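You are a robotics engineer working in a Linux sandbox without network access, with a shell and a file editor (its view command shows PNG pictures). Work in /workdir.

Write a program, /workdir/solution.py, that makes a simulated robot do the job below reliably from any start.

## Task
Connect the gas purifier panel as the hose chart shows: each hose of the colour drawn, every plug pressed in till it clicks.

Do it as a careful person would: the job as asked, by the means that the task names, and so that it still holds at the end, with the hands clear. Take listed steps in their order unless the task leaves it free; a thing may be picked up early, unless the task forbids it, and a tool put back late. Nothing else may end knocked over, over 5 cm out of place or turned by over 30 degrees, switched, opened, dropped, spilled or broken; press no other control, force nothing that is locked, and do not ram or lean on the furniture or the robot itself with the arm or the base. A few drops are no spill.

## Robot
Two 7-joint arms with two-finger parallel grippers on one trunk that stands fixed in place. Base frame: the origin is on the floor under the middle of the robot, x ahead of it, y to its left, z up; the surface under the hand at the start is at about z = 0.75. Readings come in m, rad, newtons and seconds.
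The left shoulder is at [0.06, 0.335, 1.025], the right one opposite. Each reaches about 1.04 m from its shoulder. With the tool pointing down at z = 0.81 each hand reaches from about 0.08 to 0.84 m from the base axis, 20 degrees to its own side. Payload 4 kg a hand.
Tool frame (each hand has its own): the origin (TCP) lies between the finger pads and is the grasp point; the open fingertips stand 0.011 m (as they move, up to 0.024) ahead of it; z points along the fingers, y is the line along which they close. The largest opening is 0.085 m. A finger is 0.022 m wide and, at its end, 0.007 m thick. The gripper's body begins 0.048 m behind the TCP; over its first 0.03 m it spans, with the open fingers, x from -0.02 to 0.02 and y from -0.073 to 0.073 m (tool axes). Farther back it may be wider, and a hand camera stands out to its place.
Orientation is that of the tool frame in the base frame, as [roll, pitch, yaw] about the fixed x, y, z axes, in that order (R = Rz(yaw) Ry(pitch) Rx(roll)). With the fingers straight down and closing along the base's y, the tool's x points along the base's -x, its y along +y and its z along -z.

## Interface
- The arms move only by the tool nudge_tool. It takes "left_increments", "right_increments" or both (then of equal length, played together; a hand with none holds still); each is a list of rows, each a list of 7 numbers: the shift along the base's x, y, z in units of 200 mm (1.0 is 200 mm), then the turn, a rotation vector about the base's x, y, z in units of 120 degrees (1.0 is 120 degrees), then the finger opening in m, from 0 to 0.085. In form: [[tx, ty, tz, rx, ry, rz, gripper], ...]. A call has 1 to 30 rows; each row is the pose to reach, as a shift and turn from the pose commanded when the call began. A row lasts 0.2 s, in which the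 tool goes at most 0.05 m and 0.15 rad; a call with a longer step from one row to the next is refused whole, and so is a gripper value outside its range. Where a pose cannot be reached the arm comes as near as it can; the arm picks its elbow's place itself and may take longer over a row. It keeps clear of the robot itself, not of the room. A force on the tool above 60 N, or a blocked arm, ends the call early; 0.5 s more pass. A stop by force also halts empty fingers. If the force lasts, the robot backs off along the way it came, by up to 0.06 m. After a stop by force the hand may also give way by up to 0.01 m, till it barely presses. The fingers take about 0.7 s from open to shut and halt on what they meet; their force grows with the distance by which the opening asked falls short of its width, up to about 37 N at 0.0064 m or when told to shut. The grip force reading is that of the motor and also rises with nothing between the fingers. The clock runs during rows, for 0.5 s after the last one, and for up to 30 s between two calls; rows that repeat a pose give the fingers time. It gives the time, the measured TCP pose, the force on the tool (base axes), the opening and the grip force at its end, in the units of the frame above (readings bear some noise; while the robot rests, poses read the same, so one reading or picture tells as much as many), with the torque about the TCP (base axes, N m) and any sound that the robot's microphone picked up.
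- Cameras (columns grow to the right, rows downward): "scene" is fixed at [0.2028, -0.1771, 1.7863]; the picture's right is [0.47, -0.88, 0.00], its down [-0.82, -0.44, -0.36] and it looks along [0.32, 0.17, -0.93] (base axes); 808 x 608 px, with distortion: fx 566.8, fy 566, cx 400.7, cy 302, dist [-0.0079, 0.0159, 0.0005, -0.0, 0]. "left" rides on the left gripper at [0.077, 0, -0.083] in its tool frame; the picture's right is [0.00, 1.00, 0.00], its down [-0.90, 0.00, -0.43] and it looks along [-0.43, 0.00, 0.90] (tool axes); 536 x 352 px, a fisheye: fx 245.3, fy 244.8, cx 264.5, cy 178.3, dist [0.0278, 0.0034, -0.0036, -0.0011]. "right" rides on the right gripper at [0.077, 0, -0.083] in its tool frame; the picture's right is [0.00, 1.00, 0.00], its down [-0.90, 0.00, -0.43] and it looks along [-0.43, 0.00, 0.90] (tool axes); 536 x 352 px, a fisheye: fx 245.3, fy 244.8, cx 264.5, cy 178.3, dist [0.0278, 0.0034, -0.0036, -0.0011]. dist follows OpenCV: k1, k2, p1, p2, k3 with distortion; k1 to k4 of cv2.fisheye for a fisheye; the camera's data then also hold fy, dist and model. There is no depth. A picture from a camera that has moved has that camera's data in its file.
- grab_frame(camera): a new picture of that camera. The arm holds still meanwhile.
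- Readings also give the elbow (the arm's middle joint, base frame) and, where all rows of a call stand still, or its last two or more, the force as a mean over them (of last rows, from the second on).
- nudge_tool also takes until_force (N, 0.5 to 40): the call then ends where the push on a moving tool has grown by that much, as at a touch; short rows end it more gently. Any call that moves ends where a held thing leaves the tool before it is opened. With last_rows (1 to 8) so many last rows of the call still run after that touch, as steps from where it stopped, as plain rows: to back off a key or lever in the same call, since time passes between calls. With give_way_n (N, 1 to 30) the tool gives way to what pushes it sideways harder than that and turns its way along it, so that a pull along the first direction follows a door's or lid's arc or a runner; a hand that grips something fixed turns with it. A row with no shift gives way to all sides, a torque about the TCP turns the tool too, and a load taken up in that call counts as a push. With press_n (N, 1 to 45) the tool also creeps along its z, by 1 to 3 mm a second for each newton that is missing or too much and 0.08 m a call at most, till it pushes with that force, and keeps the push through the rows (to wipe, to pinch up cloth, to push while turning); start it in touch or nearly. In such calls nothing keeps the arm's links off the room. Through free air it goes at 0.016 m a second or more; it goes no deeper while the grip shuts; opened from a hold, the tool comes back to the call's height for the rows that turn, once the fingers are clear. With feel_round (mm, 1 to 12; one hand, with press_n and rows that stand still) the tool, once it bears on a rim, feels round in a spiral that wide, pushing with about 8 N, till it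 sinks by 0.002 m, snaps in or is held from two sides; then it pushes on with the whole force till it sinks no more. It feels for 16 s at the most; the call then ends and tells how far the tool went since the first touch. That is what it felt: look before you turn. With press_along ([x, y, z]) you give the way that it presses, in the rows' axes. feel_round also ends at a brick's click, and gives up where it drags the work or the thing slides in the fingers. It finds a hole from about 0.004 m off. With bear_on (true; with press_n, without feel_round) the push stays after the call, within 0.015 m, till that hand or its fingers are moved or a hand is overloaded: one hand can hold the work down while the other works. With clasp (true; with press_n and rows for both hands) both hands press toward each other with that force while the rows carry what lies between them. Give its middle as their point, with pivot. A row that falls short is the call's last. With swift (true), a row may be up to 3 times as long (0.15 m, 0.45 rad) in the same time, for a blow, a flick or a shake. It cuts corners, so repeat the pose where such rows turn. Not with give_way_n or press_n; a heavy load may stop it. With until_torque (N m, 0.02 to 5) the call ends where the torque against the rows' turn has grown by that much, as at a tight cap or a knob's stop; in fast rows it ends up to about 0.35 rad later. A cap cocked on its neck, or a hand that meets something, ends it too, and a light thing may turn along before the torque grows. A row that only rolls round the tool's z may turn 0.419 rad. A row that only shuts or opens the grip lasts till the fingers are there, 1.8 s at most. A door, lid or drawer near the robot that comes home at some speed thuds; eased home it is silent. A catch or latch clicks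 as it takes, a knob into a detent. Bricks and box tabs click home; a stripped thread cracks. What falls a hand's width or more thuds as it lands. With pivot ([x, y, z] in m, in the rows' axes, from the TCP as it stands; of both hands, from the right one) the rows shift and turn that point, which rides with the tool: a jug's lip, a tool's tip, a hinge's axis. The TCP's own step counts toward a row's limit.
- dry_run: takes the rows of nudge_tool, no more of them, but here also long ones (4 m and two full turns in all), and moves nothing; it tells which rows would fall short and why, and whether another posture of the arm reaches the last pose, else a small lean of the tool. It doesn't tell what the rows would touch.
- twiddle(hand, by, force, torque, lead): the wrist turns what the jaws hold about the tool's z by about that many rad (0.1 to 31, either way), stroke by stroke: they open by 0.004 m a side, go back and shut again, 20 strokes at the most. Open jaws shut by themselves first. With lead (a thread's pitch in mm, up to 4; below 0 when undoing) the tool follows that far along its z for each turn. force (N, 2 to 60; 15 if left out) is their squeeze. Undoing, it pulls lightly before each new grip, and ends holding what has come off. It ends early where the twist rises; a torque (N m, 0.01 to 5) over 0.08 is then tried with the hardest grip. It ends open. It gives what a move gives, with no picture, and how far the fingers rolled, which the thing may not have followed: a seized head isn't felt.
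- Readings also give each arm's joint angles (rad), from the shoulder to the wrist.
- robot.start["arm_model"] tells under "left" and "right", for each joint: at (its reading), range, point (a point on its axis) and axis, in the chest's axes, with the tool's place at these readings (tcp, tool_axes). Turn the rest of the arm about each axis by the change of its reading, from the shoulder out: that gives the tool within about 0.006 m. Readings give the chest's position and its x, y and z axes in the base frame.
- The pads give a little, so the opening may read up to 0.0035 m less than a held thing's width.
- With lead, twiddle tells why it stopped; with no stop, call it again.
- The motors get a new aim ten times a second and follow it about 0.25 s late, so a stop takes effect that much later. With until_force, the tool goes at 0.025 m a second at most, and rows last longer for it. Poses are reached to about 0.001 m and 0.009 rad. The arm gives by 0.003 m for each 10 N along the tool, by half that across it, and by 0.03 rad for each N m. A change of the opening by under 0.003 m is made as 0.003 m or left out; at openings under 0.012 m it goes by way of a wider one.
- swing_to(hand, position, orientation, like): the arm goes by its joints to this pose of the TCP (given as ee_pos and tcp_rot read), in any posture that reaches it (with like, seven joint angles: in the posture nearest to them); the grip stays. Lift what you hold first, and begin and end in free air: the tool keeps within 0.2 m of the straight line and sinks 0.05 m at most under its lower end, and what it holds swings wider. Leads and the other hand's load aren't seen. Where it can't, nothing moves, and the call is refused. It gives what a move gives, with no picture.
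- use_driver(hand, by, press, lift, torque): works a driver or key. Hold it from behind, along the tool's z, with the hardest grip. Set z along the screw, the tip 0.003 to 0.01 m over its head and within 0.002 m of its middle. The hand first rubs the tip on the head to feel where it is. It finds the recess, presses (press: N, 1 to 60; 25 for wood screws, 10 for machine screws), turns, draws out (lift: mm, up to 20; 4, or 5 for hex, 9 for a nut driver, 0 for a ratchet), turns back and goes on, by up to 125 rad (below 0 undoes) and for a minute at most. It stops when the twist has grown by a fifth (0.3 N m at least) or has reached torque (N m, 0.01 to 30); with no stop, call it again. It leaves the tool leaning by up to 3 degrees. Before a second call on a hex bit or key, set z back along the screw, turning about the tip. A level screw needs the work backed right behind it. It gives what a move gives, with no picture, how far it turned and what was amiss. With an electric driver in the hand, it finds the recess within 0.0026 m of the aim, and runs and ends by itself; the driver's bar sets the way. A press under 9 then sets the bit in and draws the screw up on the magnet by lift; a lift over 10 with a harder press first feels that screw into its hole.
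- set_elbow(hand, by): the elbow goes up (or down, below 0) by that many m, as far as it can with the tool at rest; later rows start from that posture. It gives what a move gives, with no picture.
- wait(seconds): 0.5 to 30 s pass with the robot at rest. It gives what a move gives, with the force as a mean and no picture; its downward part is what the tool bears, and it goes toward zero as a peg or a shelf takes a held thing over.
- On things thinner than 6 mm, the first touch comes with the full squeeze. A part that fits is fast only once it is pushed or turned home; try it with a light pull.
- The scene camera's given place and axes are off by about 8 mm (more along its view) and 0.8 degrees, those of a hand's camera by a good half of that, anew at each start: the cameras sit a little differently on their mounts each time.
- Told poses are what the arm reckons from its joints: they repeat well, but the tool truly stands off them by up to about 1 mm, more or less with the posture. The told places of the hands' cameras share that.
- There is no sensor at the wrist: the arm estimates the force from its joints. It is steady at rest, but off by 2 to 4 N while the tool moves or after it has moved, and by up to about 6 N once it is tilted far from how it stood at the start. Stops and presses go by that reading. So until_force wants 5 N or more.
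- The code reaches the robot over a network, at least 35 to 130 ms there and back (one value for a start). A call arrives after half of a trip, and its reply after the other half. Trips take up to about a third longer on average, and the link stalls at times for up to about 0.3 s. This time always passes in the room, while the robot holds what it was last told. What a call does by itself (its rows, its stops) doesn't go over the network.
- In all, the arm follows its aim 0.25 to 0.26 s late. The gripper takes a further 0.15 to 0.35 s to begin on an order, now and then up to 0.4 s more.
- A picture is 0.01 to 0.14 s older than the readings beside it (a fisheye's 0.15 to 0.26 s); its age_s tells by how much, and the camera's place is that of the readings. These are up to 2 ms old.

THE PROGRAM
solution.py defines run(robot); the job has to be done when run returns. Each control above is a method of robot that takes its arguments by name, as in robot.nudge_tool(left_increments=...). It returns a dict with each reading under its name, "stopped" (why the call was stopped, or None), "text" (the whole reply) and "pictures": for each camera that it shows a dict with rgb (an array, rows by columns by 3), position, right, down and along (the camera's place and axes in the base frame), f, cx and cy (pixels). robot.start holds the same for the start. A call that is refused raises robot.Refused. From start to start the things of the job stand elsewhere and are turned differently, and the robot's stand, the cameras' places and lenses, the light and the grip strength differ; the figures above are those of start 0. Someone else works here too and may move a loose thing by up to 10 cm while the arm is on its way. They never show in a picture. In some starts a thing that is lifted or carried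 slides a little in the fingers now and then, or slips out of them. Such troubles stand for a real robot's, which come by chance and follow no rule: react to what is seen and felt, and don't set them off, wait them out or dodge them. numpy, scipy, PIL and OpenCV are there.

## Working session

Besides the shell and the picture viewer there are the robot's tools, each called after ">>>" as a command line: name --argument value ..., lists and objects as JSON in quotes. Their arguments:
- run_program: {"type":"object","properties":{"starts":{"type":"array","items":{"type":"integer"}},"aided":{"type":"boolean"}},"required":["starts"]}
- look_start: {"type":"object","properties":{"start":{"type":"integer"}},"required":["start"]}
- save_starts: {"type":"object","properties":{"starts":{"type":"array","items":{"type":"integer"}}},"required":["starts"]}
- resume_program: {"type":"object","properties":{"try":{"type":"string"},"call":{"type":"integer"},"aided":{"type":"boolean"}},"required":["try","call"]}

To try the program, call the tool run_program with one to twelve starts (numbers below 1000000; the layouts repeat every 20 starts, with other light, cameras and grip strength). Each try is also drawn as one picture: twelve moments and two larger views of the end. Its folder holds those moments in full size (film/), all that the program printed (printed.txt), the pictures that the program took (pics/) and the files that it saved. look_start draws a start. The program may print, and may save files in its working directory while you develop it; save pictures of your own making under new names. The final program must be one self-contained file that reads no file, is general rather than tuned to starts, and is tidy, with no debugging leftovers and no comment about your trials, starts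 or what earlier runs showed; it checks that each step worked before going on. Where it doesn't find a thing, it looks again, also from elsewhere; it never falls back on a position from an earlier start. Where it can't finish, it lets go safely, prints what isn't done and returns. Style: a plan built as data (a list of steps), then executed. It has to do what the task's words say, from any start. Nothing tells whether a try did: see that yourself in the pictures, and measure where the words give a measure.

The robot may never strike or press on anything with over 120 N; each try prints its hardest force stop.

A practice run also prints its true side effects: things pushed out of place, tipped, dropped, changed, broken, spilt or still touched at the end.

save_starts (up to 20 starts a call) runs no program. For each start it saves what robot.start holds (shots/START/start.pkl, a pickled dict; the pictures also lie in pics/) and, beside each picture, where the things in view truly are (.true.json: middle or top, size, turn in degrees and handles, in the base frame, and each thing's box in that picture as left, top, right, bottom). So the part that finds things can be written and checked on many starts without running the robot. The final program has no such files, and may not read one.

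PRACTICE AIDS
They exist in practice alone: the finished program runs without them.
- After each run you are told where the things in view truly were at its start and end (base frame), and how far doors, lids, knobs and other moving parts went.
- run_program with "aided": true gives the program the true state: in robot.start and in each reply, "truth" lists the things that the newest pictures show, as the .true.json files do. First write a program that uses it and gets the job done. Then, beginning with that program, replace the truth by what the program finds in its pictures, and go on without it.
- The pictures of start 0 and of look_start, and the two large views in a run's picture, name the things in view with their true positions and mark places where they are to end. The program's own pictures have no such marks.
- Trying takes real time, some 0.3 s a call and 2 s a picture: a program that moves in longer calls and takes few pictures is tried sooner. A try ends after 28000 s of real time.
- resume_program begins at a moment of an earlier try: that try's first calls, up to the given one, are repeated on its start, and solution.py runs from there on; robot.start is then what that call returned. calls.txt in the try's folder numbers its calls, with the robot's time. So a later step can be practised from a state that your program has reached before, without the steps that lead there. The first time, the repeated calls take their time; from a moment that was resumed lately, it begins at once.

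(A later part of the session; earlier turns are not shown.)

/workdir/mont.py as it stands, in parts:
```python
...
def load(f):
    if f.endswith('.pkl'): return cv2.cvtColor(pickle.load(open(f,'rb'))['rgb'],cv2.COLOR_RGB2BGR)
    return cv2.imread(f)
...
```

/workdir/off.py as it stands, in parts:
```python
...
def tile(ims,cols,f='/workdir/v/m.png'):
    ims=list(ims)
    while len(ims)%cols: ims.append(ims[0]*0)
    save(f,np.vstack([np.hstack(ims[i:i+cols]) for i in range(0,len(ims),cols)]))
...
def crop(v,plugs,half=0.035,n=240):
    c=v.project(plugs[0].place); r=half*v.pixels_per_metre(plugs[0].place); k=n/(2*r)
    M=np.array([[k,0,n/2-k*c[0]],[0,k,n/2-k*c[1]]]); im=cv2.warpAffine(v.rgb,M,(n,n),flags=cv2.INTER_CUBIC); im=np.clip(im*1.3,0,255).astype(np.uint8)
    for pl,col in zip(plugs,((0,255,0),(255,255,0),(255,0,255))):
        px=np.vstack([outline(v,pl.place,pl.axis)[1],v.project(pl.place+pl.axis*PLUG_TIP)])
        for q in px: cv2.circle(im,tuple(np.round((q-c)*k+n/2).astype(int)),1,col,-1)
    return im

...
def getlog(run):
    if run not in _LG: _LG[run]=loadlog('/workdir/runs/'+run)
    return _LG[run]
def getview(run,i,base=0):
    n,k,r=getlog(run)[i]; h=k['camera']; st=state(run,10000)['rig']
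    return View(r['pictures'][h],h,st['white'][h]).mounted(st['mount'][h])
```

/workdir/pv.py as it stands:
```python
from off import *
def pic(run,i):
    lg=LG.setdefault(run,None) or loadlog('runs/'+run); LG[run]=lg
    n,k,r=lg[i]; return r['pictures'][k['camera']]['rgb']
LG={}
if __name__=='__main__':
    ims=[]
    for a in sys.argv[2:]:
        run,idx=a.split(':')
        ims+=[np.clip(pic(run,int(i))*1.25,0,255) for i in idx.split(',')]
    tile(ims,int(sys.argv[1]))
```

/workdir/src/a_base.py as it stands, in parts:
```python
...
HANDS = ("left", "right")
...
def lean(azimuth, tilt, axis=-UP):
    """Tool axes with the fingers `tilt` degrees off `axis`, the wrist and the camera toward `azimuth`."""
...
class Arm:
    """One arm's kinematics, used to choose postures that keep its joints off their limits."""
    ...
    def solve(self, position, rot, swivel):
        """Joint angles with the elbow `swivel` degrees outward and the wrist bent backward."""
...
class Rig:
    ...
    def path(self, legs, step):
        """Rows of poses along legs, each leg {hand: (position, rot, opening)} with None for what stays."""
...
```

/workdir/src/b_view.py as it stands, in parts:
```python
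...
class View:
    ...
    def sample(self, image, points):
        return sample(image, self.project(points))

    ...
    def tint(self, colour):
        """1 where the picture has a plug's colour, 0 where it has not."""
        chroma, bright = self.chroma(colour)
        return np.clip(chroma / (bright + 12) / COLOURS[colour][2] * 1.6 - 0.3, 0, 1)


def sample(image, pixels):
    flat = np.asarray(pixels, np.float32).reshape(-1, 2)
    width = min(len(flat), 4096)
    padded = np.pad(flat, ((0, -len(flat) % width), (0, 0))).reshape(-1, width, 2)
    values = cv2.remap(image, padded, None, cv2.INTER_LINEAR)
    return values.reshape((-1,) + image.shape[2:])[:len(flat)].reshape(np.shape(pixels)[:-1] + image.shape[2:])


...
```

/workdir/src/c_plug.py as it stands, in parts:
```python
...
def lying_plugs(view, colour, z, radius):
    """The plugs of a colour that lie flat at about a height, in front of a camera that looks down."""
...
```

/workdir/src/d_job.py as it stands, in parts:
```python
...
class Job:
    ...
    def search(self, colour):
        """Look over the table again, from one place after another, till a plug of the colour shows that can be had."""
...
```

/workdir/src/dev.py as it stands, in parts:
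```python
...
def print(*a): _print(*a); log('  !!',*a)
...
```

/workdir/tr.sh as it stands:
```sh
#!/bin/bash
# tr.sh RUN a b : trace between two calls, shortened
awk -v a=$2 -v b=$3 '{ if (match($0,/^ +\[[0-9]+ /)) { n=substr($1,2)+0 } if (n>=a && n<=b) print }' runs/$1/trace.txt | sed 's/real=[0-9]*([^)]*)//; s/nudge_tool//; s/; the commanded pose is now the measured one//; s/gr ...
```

View /workdir/v/m1.png

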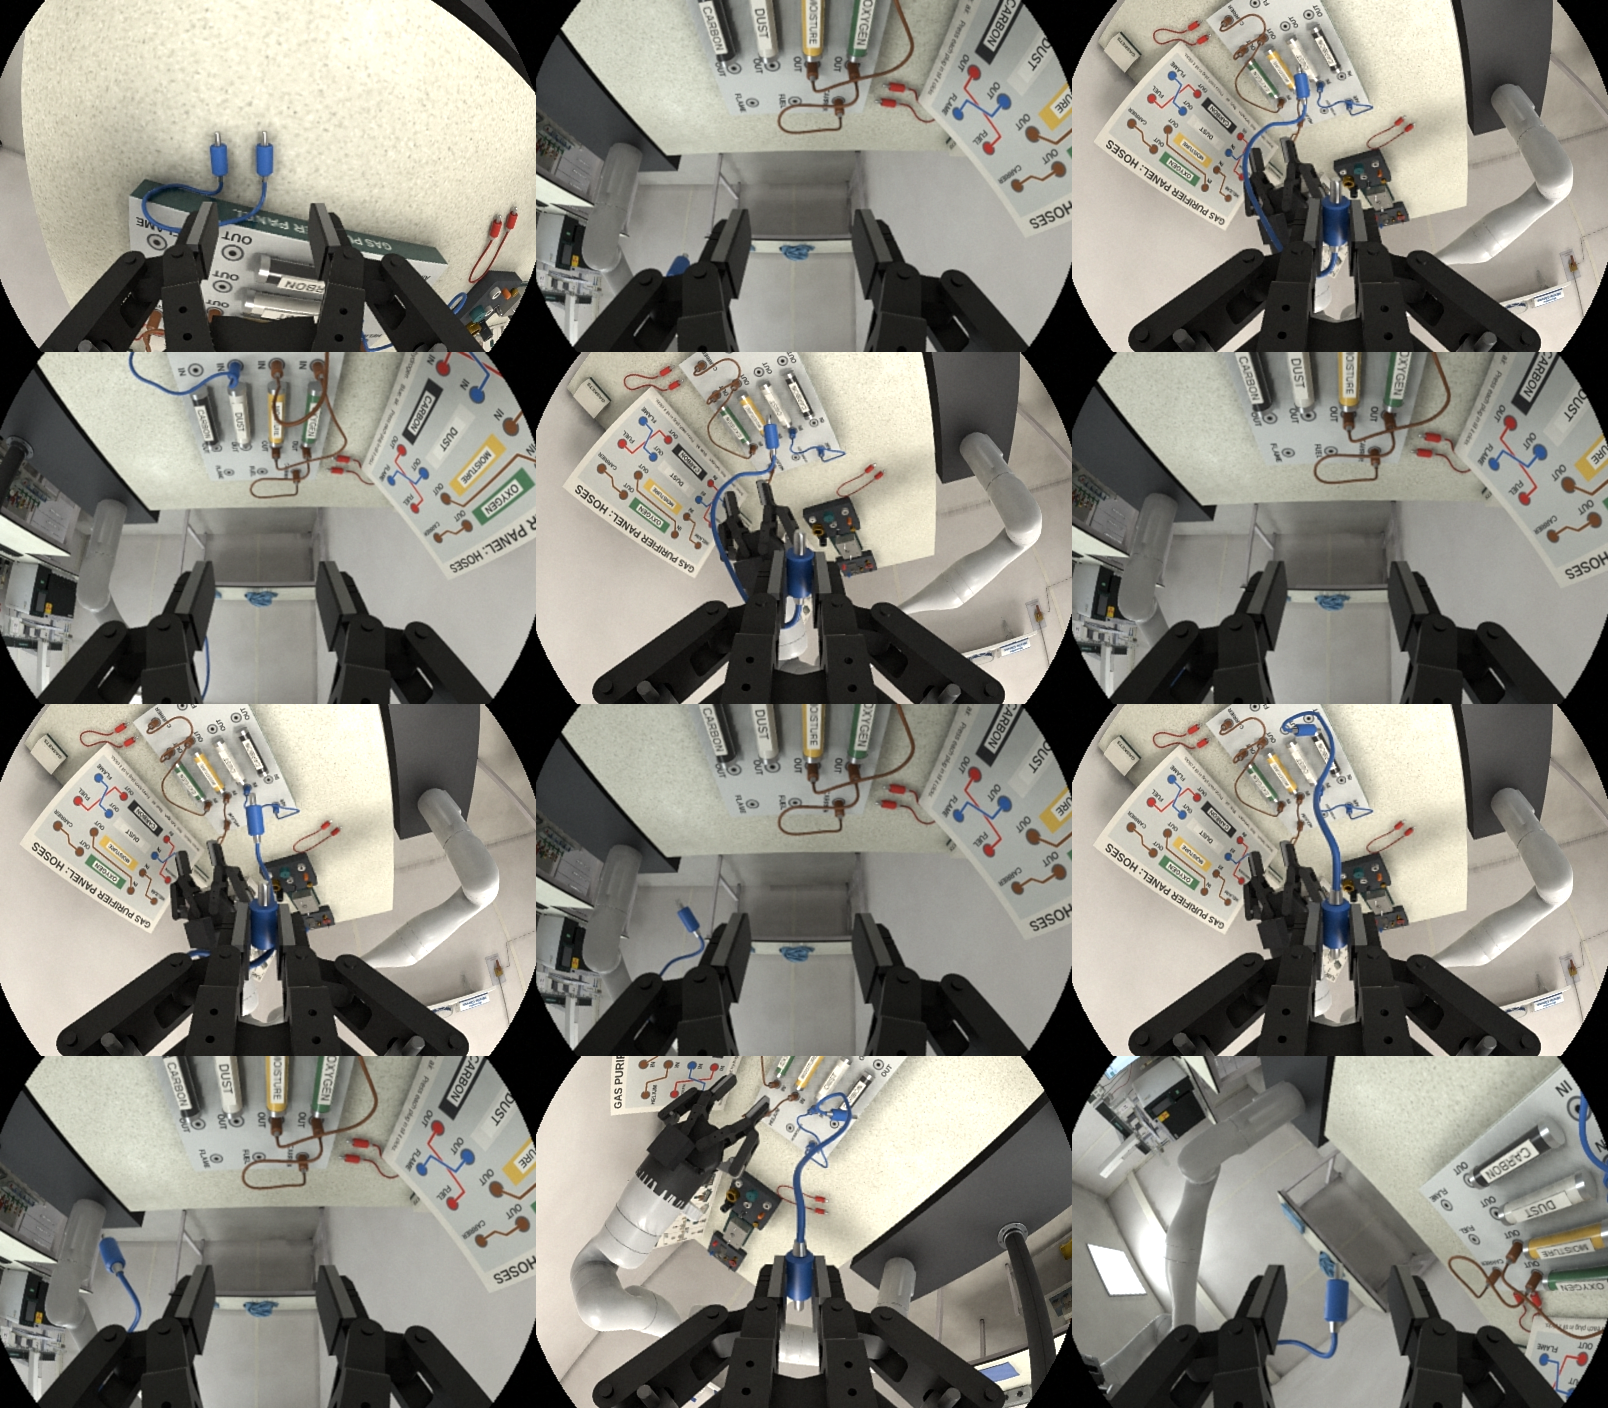

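View /workdir/v/m.png

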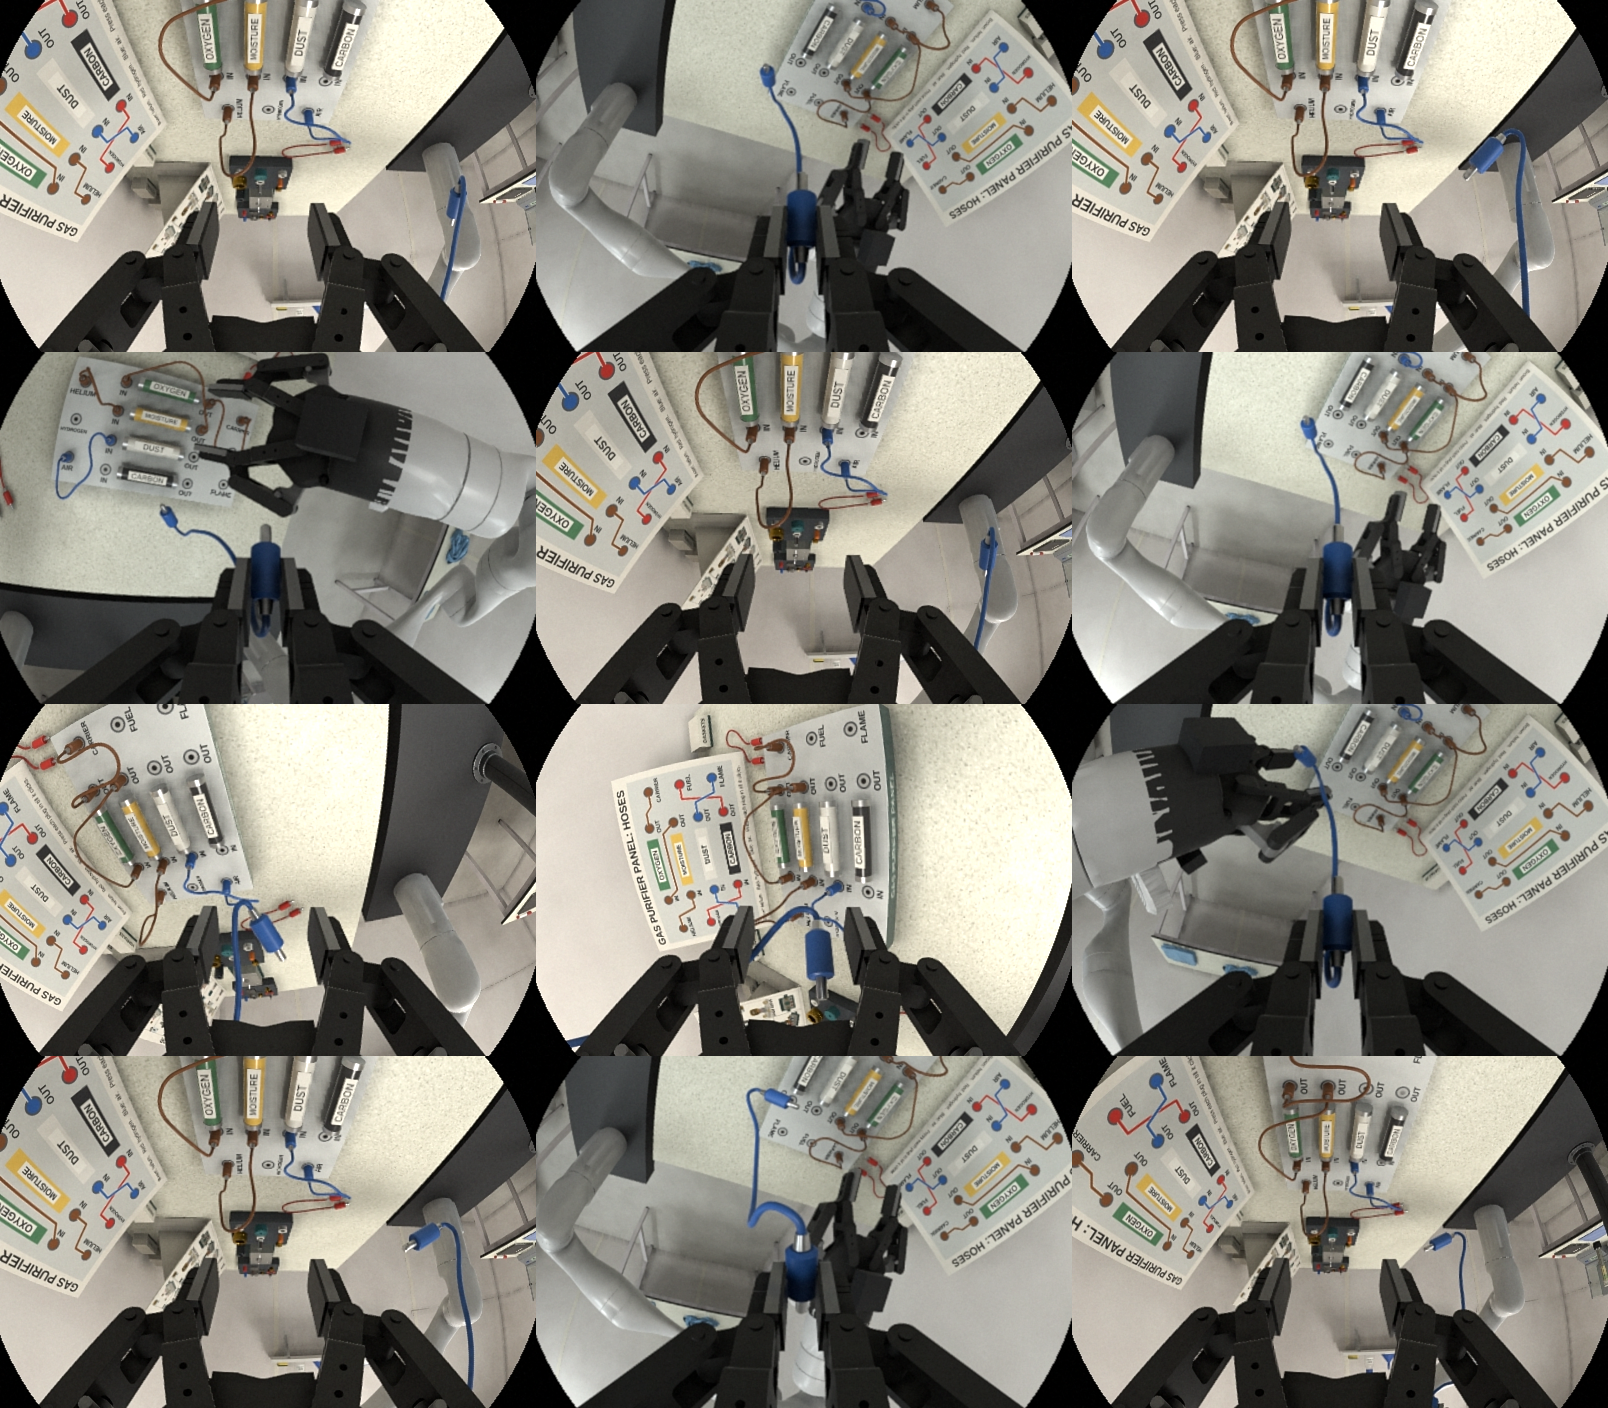

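```bash
cd /workdir && cat kink.py | head -30; echo ----; cat ex_shake.py | head -40; ls runs | tr '\n' ' '; python3 pv.py 3 030_start79:388,397,398,425,426,429,451,452,466,571,572,575
```

```text
from off import *
def desc(pl): return f"[{np.degrees(np.arctan2(pl.axis[1],pl.axis[0])):.0f} t{np.degrees(np.arccos(-pl.axis[2])):.0f} m{pl.match.sum():.2f}]"
for run,pairs in [('023_start7',[(366,367),(370,371),(381,382),(393,394),(397,398),(409,410)])]:
    lg=getlog(run)
    for a,b in pairs:
        r=[x[2] for x in lg[:a] if 't' in x[2]][-1]; h=lg[a][1]['camera']
        R=Rotation.from_euler('xyz',r[h+'_tcp_rot']).as_matrix(); vs=[getview(run,a),getview(run,b)]
        pl=hanging_plug(vs,'red',np.array(r[h+'_ee_pos']))
        t=min([t for t in lg[b][2]['truth'] if 'plug' in t['name']],key=lambda t:np.linalg.norm(t['centre']-pl.place))
        again=fit_plug(vs,'red',pl.place,pl.axis,[0.005]*3+[0.3]*3)
        again2=fit_plug(vs,'red',again.place,again.axis,[0.005]*3+[0.3]*3)
        ms=[fit_plug(vs,'red',pl.place,unit(-UP+0.6*heading(k)),[0.005]*3+[0.3]*3) for k in range(0,360,60)]
        print(a,'az',round(np.degrees(np.arctan2(R[1,0],R[0,0]))),'true',t['yaw'],t['tilt'],desc(pl),'again',desc(again),desc(again2),'multi',*[desc(m) for m in ms])
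----
def ex(job):
    rig=job.rig; holder='right'; hand='left'
    def see(tag):
        views,plug=job.watch('red',hand,115)
        _print(tag,'tilt',round(np.degrees(np.arccos(-plug.axis[2]))),'toward',round(np.degrees(np.arctan2(plug.axis[1],plug.axis[0]))),plug.place.round(3))
    def shake(d,n,hold=1,**o):
        job.go({hand:job.watch_pose(hand,0.2,0.09)})
        p,R=rig.pose(holder); d=np.array(d)
        rows=[{holder:(p+d*s,R,0)} for k in range(n) for s in [1]*hold+[-1]*hold]+[{holder:(p,R,0)}]*2
        rig.play(rows,**o)
    see('start')
    shake([0,0.024,0],6); see('y 24')
    shake([0,0,0.024],6); see('z 24')
    shake([0,0,0.07],4,swift=True); see('z 70 swift')
    shake([0,0.05,0],4,swift=True); see('y 50 swift')
002_start1 003_start0 004_start6 005_start6 006_start6 007_start6 008_start6 009_start6 010_start6 011_start6 012_start6 013_start6 014_start6 015_start6 016_start1 016_start16 016_start7 016_start8 017_start0 017_start10 017_start11 017_start12 017_start13 017_start14 017_start15 017_start2 017_start3 017_start4 017_start5 017_start9 018_start0 018_start2 018_start3 018_start6 019_start0 019_start2 019_start3 019_start6 020_start0 021_start0 021_start2 021_start3 021_start6 022_start0 022_start3 022_start6 022_start7 023_start14 023_start3 023_start6 023_start7 024_start7 025_start22 025_start23 025_start27 025_start36 026_start42 026_start43 026_start47 026_start56 027_start41 027_start44 027_start45 027_start48 027_start52 027_start53 027_start59 027_start76 028_start53 029_start59 030_start60 030_start61 030_start65 030_start66 030_start69 030_start70 030_start71 030_start74 030_start75 030_start77 030_start78 030_start79 
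```

View /workdir/v/m.png

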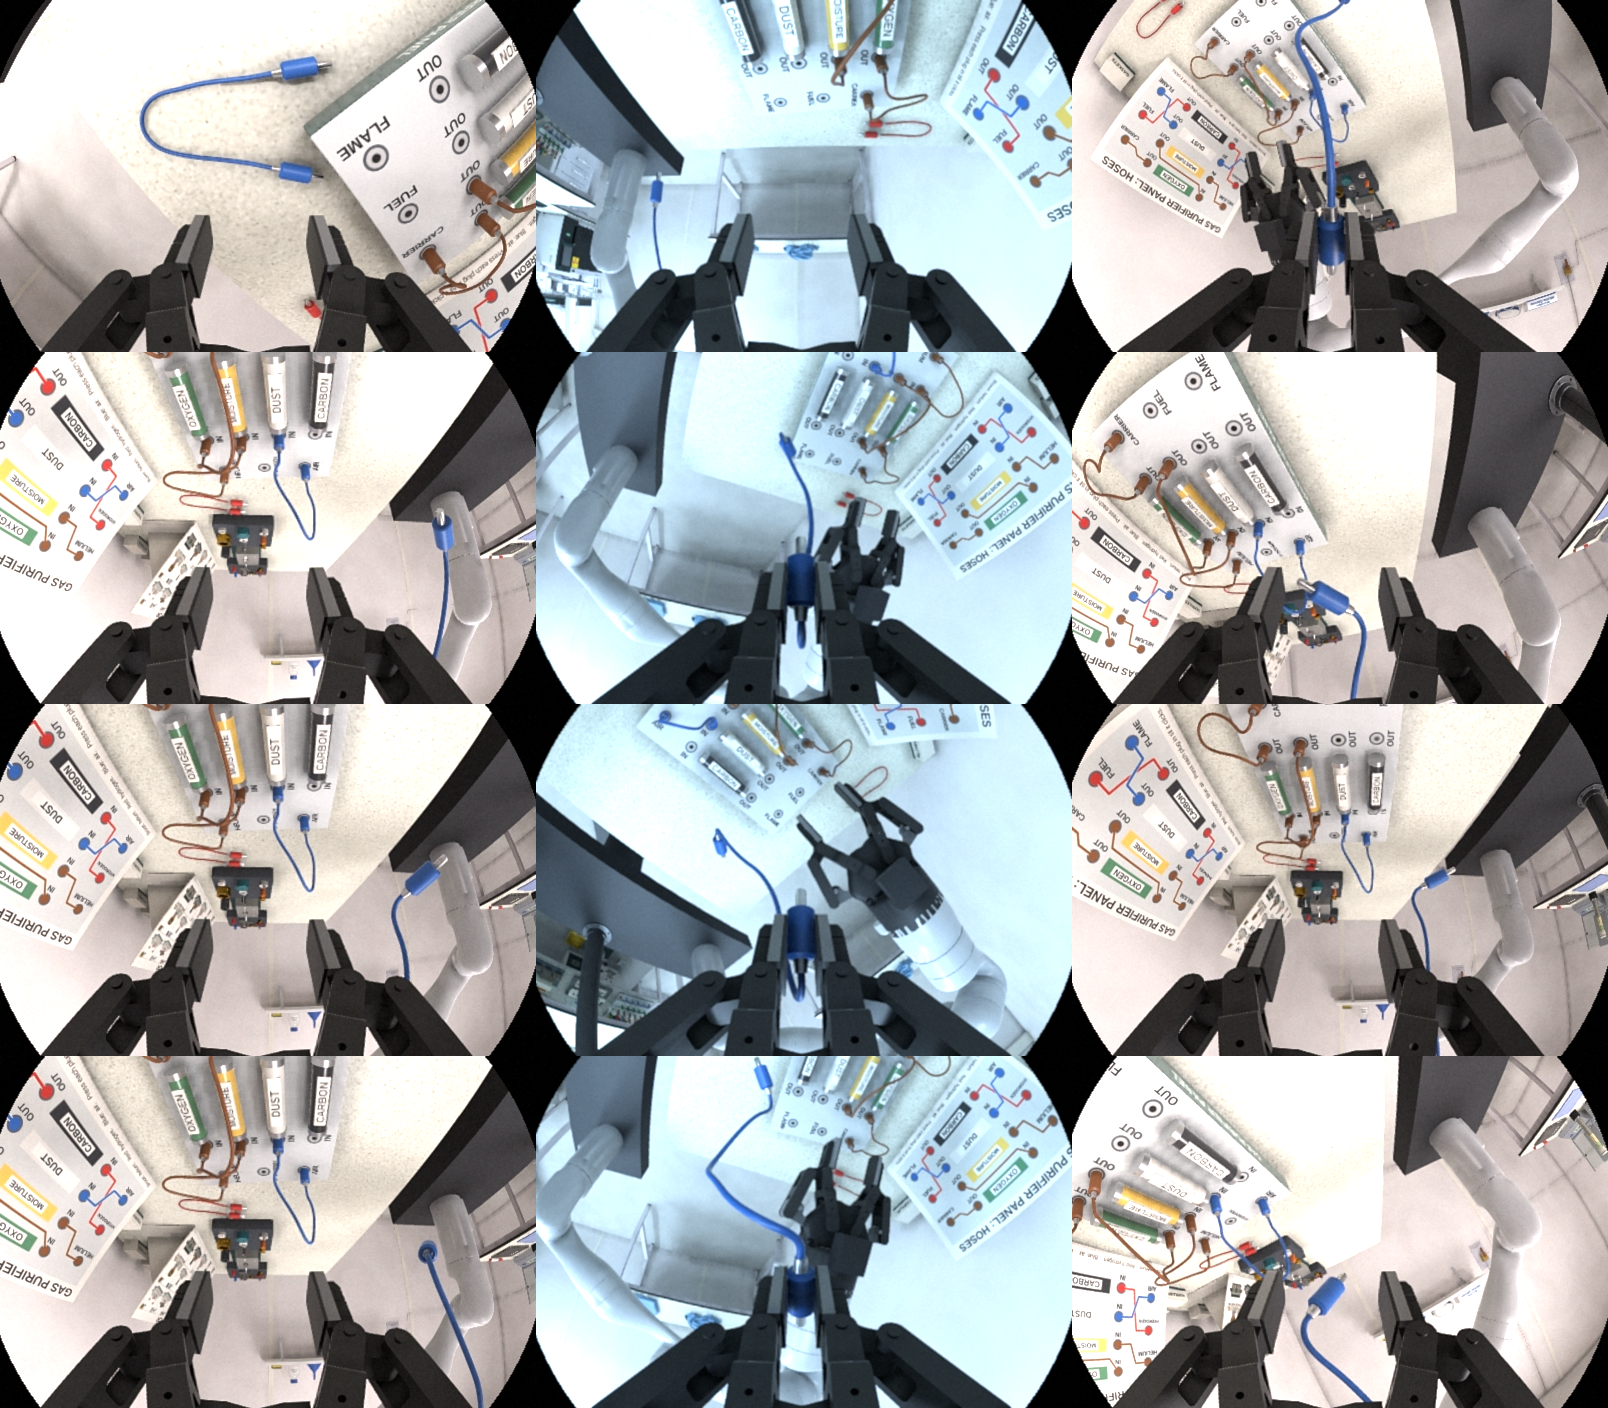

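```bash
cd /workdir && cat runs/024_start7/printed.txt; grep -h "## hanging2" runs/030_*/trace.txt | awk '{print int($7/10)*10}' | sort -n | uniq -c; ./tr.sh 030_start74 440 462 200; cat off.py; cat reach.py | head -20
```

```text
start tilt 36 toward 109 [ 0.453 -0.037  0.94 ]
y 24 tilt 36 toward 109 [ 0.456 -0.037  0.94 ]
z 24 tilt 35 toward 108 [ 0.454 -0.036  0.938]
Traceback (most recent call last):
  File "solution.py", line 1093, in run
    if EXPERIMENT: return EXPERIMENT(job)
                          ~~~~~~~~~~^^^^^
  File "solution.py", line 1115, in ex
    shake([0,0,0.07],4,swift=True); see('z 70 swift')
                                    ~~~^^^^^^^^^^^^^^
  File "solution.py", line 1105, in see
    views,plug=job.watch('red',hand,115)
               ~~~~~~~~~^^^^^^^^^^^^^^^^
  File "solution.py", line 806, in watch
    raise Trouble(f"no {colour} plug is to be seen hanging")
<run_path>.Trouble: no red plug is to be seen hanging
     90 0
     98 10
      9 20
      1 30
      2 40
      6 50
     10 60
[440 wait t=718.3   ]
[441 pic left ]
[442 wait t=719.7   ]
[443 pic left ]
## still 0
[444 pic right ]
## hanging [0.447, 0.001, 0.995] tilt 48.2 [1.0, 0.83]  
[445  t=722.8  l:[0.419, 0.128, 0.994] w=0.0504 F=[-0.4, 1.9, -0.6]  ]
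[446  t=724.2  l:[0.443, 0.059, 1.0] w=0.0504 F=[0.8, 3.5, -1.0]  ]
[447 pic left ]
## hanging2 [0.449, 0.002, 0.997] tilt 44.5 [0.86, 0.6, 1.0]  
[448  t=726.0  l:[0.458, 0.015, 1.009] w=0.0504 F=[-0.1, 2.8, -1.3]  ]
[449 pic left ]
[450 pic right ]
## between [0.448, -0.0, 0.996] tilt 43.8 [0.88, 0.62]   [-0.9, -0.6, 2.5]
[451  t=727.5  l:[0.457, 0.015, 1.009] w=0.0143 F=[0.0, 2.8, -1.3]  ]
## held [0.448, 0.001, 0.997] tilt 44.7 None inhand [1.0, 0.0, 20.7] 35.0 
[452 pic left ]
[453 pic right ]
## after [0.448, -0.001, 0.995] tilt 44.6 [0.88, 0.31]  
[454 pic left ]
## slide [0.448, 0.001, 0.997] tilt 44.7 None inhand [1.0, 0.0, 20.7] 35.0  slide 1.4 far 4.6 match 0.95
[455  t=730.8  l:[0.43, 0.047, 1.025] w=0.0143 F=[0.5, 0.6, -1.2] r:[0.43, -0.113, 1.155] w=0.0143 F=[-1.1, 1.5, -1.0]  ]
== checkpoint 455 step 10 {'left': 'along', 'right': 'askew'} 8 [[-0.6, 1.0, -1.8, 1.9, -2.1, -1.0, -0.1], [-0.7, 0.7, -2.0, 1.6, -2.4, -1.4, -0.0]]
[456  t=732.4  l:[0.412, 0.056, 1.198] w=0.0143 F=[1.9, -1.3, -7.0] r:[0.43, -0.08, 1.047] w=0.0143 F=[-0.4, 0.5, 3.8]  ]
[457  t=735.3  r:[0.428, -0.079, 1.049] w=0.05 F=[1.3, -2.5, -0.7]  ]
[458  t=736.3  r:[0.421, -0.156, 1.061] w=0.05 F=[1.0, -1.2, -0.5]  ]
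[459  t=737.3  r:[0.42, -0.152, 1.065] w=0.05 F=[0.6, -1.6, -2.7]  ]
== checkpoint 459 step 10 {'left': 'along', 'right': None} 8 [[-0.5, 0.7, -2.0, 1.4, -2.4, -1.4, -0.1], [-0.8, 0.9, -2.0, 1.8, -2.4, -1.2, 0.1]]
[460  t=739.3  l:[0.413, 0.056, 1.2] w=0.0143 F=[1.4, 1.0, -0.5] r:[0.561, -0.027, 1.034] w=0.05 F=[1.0, -1.8, -0.2]  ]
[461 wait t=743.9   ]
[462 pic right ]
import pickle,glob,sys,os,time,importlib
import numpy as np,cv2
np.set_printoptions(precision=4,suppress=True,linewidth=200)
G={}
for f in sorted(glob.glob('/workdir/src/[a-d]_*.py')): exec(compile(open(f).read(),f,'exec'),G)
globals().update({k:v for k,v in G.items() if not k.startswith('__')})
def loadlog(f):
    if os.path.isdir(f): f+='/log.pkl'
    o=[]
    with open(f,'rb') as h:
        while True:
            try: o.append(pickle.load(h))
            except (EOFError,pickle.UnpicklingError): return o
def save(f,rgb): cv2.imwrite(f,cv2.cvtColor(np.clip(rgb,0,255).astype(np.uint8),cv2.COLOR_RGB2BGR))
def survey(s):
    f=glob.glob(f'/workdir/runs/01[67]_start{s}')[0]; lg=loadlog(f)
    v0=[View(lg[0][2]['pictures'][h],h) for h in HANDS]
    vs=[View(r['pictures'][k['camera']],k['camera']) for n,k,r in lg if n=='grab_frame']
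    c=f+'/cal.pkl'
    if not os.path.exists(c): pickle.dump(calibrate(vs,find_panel(v0,{})[0]),open(c,'wb'))
    panel,mount=pickle.load(open(c,'rb'))[:2]
    vs=[v.mounted(mount[v.hand]) for v in vs]
    for h in HANDS:
        w=white_of([v for v in vs if v.hand==h],panel)
        for v in vs:
            if v.hand==h: v.rgb=(v.rgb/w).astype(np.float32)
    return vs,panel
def tile(ims,cols,f='/workdir/v/m.png'):
    ims=list(ims)
    while len(ims)%cols: ims.append(ims[0]*0)
    save(f,np.vstack([np.hstack(ims[i:i+cols]) for i in range(0,len(ims),cols)]))
SS=[0,1,2,3,4,5,7,8,9,10,11,12,13,14,15,16]

import json
def truth0(s):
    T={}
    for f in glob.glob(f'/workdir/shots/{s}/pics/*.true.json'):
        for t in json.load(open(f))['things']:
            if 'plug' in t['name']: T[tuple(t['centre'])]=t
    return list(T.values())
def crop(v,plugs,half=0.035,n=240):
    c=v.project(plugs[0].place); r=half*v.pixels_per_metre(plugs[0].place); k=n/(2*r)
    M=np.array([[k,0,n/2-k*c[0]],[0,k,n/2-k*c[1]]]); im=cv2.warpAffine(v.rgb,M,(n,n),flags=cv2.INTER_CUBIC); im=np.clip(im*1.3,0,255).astype(np.uint8)
    for pl,col in zip(plugs,((0,255,0),(255,255,0),(255,0,255))):
        px=np.vstack([outline(v,pl.place,pl.axis)[1],v.project(pl.place+pl.axis*PLUG_TIP)])
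        for q in px: cv2.circle(im,tuple(np.round((q-c)*k+n/2).astype(int)),1,col,-1)
    return im

def state(run,call):
    c=max(int(f.split('_')[-1][:-4]) for f in glob.glob(f'/workdir/runs/{run}/state_*.pkl') if int(f.split('_')[-1][:-4])<=call)
    return pickle.load(open(f'/workdir/runs/{run}/state_{c}.pkl','rb'))[1]
_LG={}
def getlog(run):
    if run not in _LG: _LG[run]=loadlog('/workdir/runs/'+run)
    return _LG[run]
def getview(run,i,base=0):
    n,k,r=getlog(run)[i]; h=k['camera']; st=state(run,10000)['rig']
    return View(r['pictures'][h],h,st['white'][h]).mounted(st['mount'][h])
from off import *
import json,glob
P=[]
for s in range(20):
    v=[View(pickle.load(open(f'shots/{s}/start.pkl','rb'))['pictures'][h],h) for h in HANDS]
    p,fit=find_panel(v); P.append(p); print(s,p[:2].round(2),np.degrees(p[3]).round(),round(fit,2),end=' | ')
P=np.array(P); np.save('v/panels.npy',P); print(P[:,[0,1,3]].min(0),P[:,[0,1,3]].max(0))
for name,(a,b) in SOCKETS.items():
    if b<0 or a>0.01: continue
    for az in (105,115,125,140,160,180):
        out=[]
        for tilt in (35,38,45):
            d=[]
            for p in P:
                for s in (1,-1):
                    sock=on_panel(p,(a,b*s)); R=lean(s*az+np.degrees(p[3]),tilt); ax=np.array([np.sin(np.radians(tilt)),0,np.cos(np.radians(tilt))])
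                    pos=sock-R@(Job.GRIP_AT+0.013*ax); d.append(np.linalg.norm(pos-0.311*R[:,2]-[0.06,0.335*s,1.025]))
            out.append(np.sort(d)[:3].round(3).tolist())
        print(name,az,*out)
```

```bash
cd /workdir && cat > t.py <<'E'
from off import *
st=pickle.load(open('shots/0/start.pkl','rb'))
A={h:Arm(h,st) for h in HANDS}
print(A['left'].range.round(2).tolist())
a=A['left']
for p in [(0.33,0.1),(0.33,0.3),(0.45,0.0),(0.5,0.3),(0.7,0.3),(0.8,0.35),(0.6,0.5)]:
    o=[]
    for az in (0,45,90,135,180,225,270,315):
        j=a.solve(np.array([*p,0.78]),lean(az,0),60)
        o.append(None if j is None else round(j[6],2))
    print(p,o,None if j is None else j.round(2))
E
python3 t.py; grep -h "## lying" runs/03*/trace.txt | wc -l; python3 - <<'E'
import sys; sys.path.insert(0,'/workdir')
from off import *
lg=getlog('030_start71')
for i,(n,k,r) in enumerate(lg[:90]):
    if 't' in r and n!='wait':
        R=Rotation.from_euler('xyz',r['left_tcp_rot']).as_matrix()
        print(i,np.round(r['left_ee_pos'],2),round(np.degrees(np.arctan2(R[1,0],R[0,0]))),np.round(r['left_joint angles'],1)) if i<45 else 0
E
```

```text
[[-3.05, 3.05], [-2.2, 2.2], [-3.05, 3.05], [0.03, 2.53], [-3.05, 3.05], [-2.04, 2.04], [-3.05, 3.05]]
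(0.33, 0.1) [np.float64(1.23), np.float64(0.44), np.float64(-0.34), np.float64(-1.13), np.float64(-1.91), np.float64(-2.7), np.float64(2.8), np.float64(2.01)] [-0.07  1.09 -1.29  2.13 -1.88 -1.1   2.01]
(0.33, 0.3) [np.float64(1.6), np.float64(0.81), np.float64(0.03), np.float64(-0.76), np.float64(-1.54), np.float64(-2.33), np.float64(-3.12), np.float64(2.38)] [-0.72  1.04 -1.34  2.39 -1.8  -1.05  2.38]
(0.45, 0.0) [np.float64(1.6), np.float64(0.82), np.float64(0.03), np.float64(-0.76), np.float64(-1.54), np.float64(-2.33), np.float64(-3.11), np.float64(2.39)] [ 0.11  1.17 -1.19  1.58 -1.99 -1.22  2.39]
(0.5, 0.3) [np.float64(2.07), np.float64(1.29), np.float64(0.5), np.float64(-0.29), np.float64(-1.07), np.float64(-1.86), np.float64(-2.64), np.float64(2.86)] [-0.62  1.13 -1.24  1.84 -1.94 -1.16  2.86]
(0.7, 0.3) [np.float64(2.59), np.float64(1.8), np.float64(1.02), np.float64(0.23), np.float64(-0.55), np.float64(-1.34), np.float64(-2.12), np.float64(-2.91)] [-0.32  1.28 -1.1   0.99 -2.08 -1.36 -2.91]
(0.8, 0.35) [None, None, None, None, None, None, None, None] None
(0.6, 0.5) [np.float64(2.74), np.float64(1.95), np.float64(1.17), np.float64(0.38), np.float64(-0.4), np.float64(-1.19), np.float64(-1.97), np.float64(-2.76)] [-0.81  1.21 -1.16  1.36 -2.03 -1.27 -2.76]
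92
0 [0.37 0.05 1.05] -180 [ 0.5  0.3 -0.2  1.5  0.1  1.4  2.3]
1 [0.44 0.27 1.03] -180 [-0.7  0.7 -1.6  1.7 -2.4 -1.5 -0.9]
2 [0.44 0.27 1.03] -180 [-0.7  0.7 -1.6  1.7 -2.4 -1.5 -0.9]
3 [0.48 0.13 0.99] -180 [-0.3  0.8 -1.4  1.5 -2.3 -1.5 -1.1]
6 [0.45 0.14 0.99] 180 [-0.3  0.8 -1.4  1.6 -2.4 -1.5 -1.2]
9 [0.68 0.16 0.98] 180 [-0.   1.1 -1.2  0.7 -2.1 -1.8 -0.6]
12 [0.61 0.04 0.93] 105 [-0.3  1.2 -1.6  1.4 -2.  -1.1  0.2]
15 [0.62 0.04 0.9 ] 175 [ 0.1  0.8 -0.8  1.6 -2.  -0.8 -1.3]
18 [0.44 0.14 1.02] 150 [-0.7  0.4 -1.5  1.9 -2.5 -0.9 -0.6]
20 [0.44 0.14 1.02] 150 [-0.7  0.4 -1.5  1.9 -2.5 -0.9 -0.6]
21 [0.44 0.14 1.02] 150 [-0.7  0.4 -1.5  1.9 -2.5 -0.9 -0.6]
22 [0.44 0.14 1.02] 150 [-0.7  0.4 -1.5  1.9 -2.5 -0.9 -0.6]
23 [0.44 0.14 1.02] 150 [-0.7  0.4 -1.5  1.9 -2.5 -0.9 -0.6]
24 [ 0.56 -0.    1.04] 88 [-0.3  1.1 -1.7  1.3 -2.3 -1.2  0.6]
30 [0.41 0.1  1.  ] 103 [-0.8  1.  -1.8  2.  -2.4 -0.9  0.2]
31 [0.42 0.02 1.  ] 103 [-0.5  0.9 -1.7  1.9 -2.3 -0.9  0.1]
33 [ 0.43 -0.02  1.  ] 103 [-0.4  0.9 -1.6  1.8 -2.3 -0.8  0. ]
36 [ 0.43 -0.02  1.  ] 103 [-0.4  0.9 -1.6  1.8 -2.3 -0.8  0. ]
40 [0.43 0.   1.02] 105 [-0.5  0.8 -1.6  1.9 -2.3 -0.8 -0. ]
41 [0.41 0.01 1.2 ] 115 [-0.4  0.5 -1.7  1.4 -2.6 -1.3 -0.1]
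42 [0.41 0.01 1.2 ] 115 [-0.4  0.5 -1.7  1.4 -2.6 -1.3 -0.1]
43 [0.41 0.01 1.2 ] 115 [-0.4  0.5 -1.7  1.4 -2.6 -1.3 -0.1]
44 [0.41 0.01 1.2 ] 115 [-0.4  0.5 -1.7  1.4 -2.6 -1.3 -0.1]
```

```bash
cd /workdir && cat > t_point.py <<'E'
from off import *
import re
def cord_ends(views,colour,plug):
    near=np.random.default_rng(0).uniform(-0.004,0.004,(100,3))
    return [np.mean([np.percentile(v.sample(v.tint(colour),plug.place+w*0.026*plug.axis+near),85) for v in views]) for w in (1,-1)]
def items(run):
    n=0;col=None;pics=[]
    for l in open(f'runs/{run}/trace.txt'):
        m=re.match(r' +\[(\d+) (\w+)',l)
        if m:
            n=int(m[1])
            if m[2]=='grab_frame': pics.append(n)
        elif l.startswith('==== step') and 'connect' in l: col=re.search(r"\['(\w+)'",l)[1]
        elif '## lying' in l: yield 'lying',col,pics[-1:],np.array(eval(re.search(r'(\[.*?\])',l)[1]))
if __name__=='__main__':
    ims=[];D=[]
    for f in sorted(glob.glob('runs/030_*')+glob.glob('runs/027_*')):
        run=f[5:]
        for kind,col,p,place in items(run):
            v=getview(run,p[0])
            pl=min(lying_plugs(v,col,place[2],0.12),key=lambda q:np.linalg.norm(q.place-place))
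            pl=pl._replace(axis=pl.axis*-np.sign(pl.axis[0]))
            a,b=cord_ends([v],col,pl); D.append(b-a)
            if b-a<0.35: print(run,p,col,round(a,2),round(b,2)); ims.append(crop(v,[pl],0.05))
        _LG={}; import off; off._LG.clear()
    print(len(D),np.percentile(D,[10,25,50]).round(2)); tile(ims[:30],6)
E
python3 t_point.py
```

```text
027_start45 [466] red 1.0 0.0
027_start45 [523] red 1.0 0.0
027_start59 [305] blue 0.96 0.0
027_start59 [317] blue 0.98 0.0
027_start59 [329] blue 0.99 0.0
027_start59 [341] blue 0.96 0.0
027_start59 [353] blue 1.0 0.0
027_start59 [365] blue 0.95 0.0
027_start59 [377] blue 0.98 0.0
027_start59 [389] blue 0.98 0.0
027_start59 [401] blue 0.99 0.0
027_start59 [413] blue 0.97 0.0
027_start59 [425] blue 0.99 0.0
027_start59 [437] blue 0.96 0.0
027_start59 [449] blue 0.95 0.0
027_start59 [461] blue 0.96 0.0
027_start59 [473] blue 0.99 0.0
027_start59 [485] blue 0.95 0.0
027_start59 [497] blue 0.94 0.0
027_start59 [509] blue 1.0 0.0
027_start59 [521] blue 0.98 0.0
027_start59 [676] blue 0.95 0.0
027_start59 [688] blue 0.99 0.0
027_start59 [700] blue 1.0 0.0
027_start59 [712] blue 0.97 0.0
027_start59 [724] blue 0.98 0.0
027_start59 [736] blue 0.95 0.0
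027_start59 [748] blue 0.94 0.0
030_start74 [422] blue 1.0 0.0
030_start74 [570] blue 1.0 0.0
030_start74 [976] blue 1.0 0.0
030_start79 [388] blue 0.82 0.0
030_start79 [556] blue 1.0 0.0
176 [-0.98  0.82  0.93]
```

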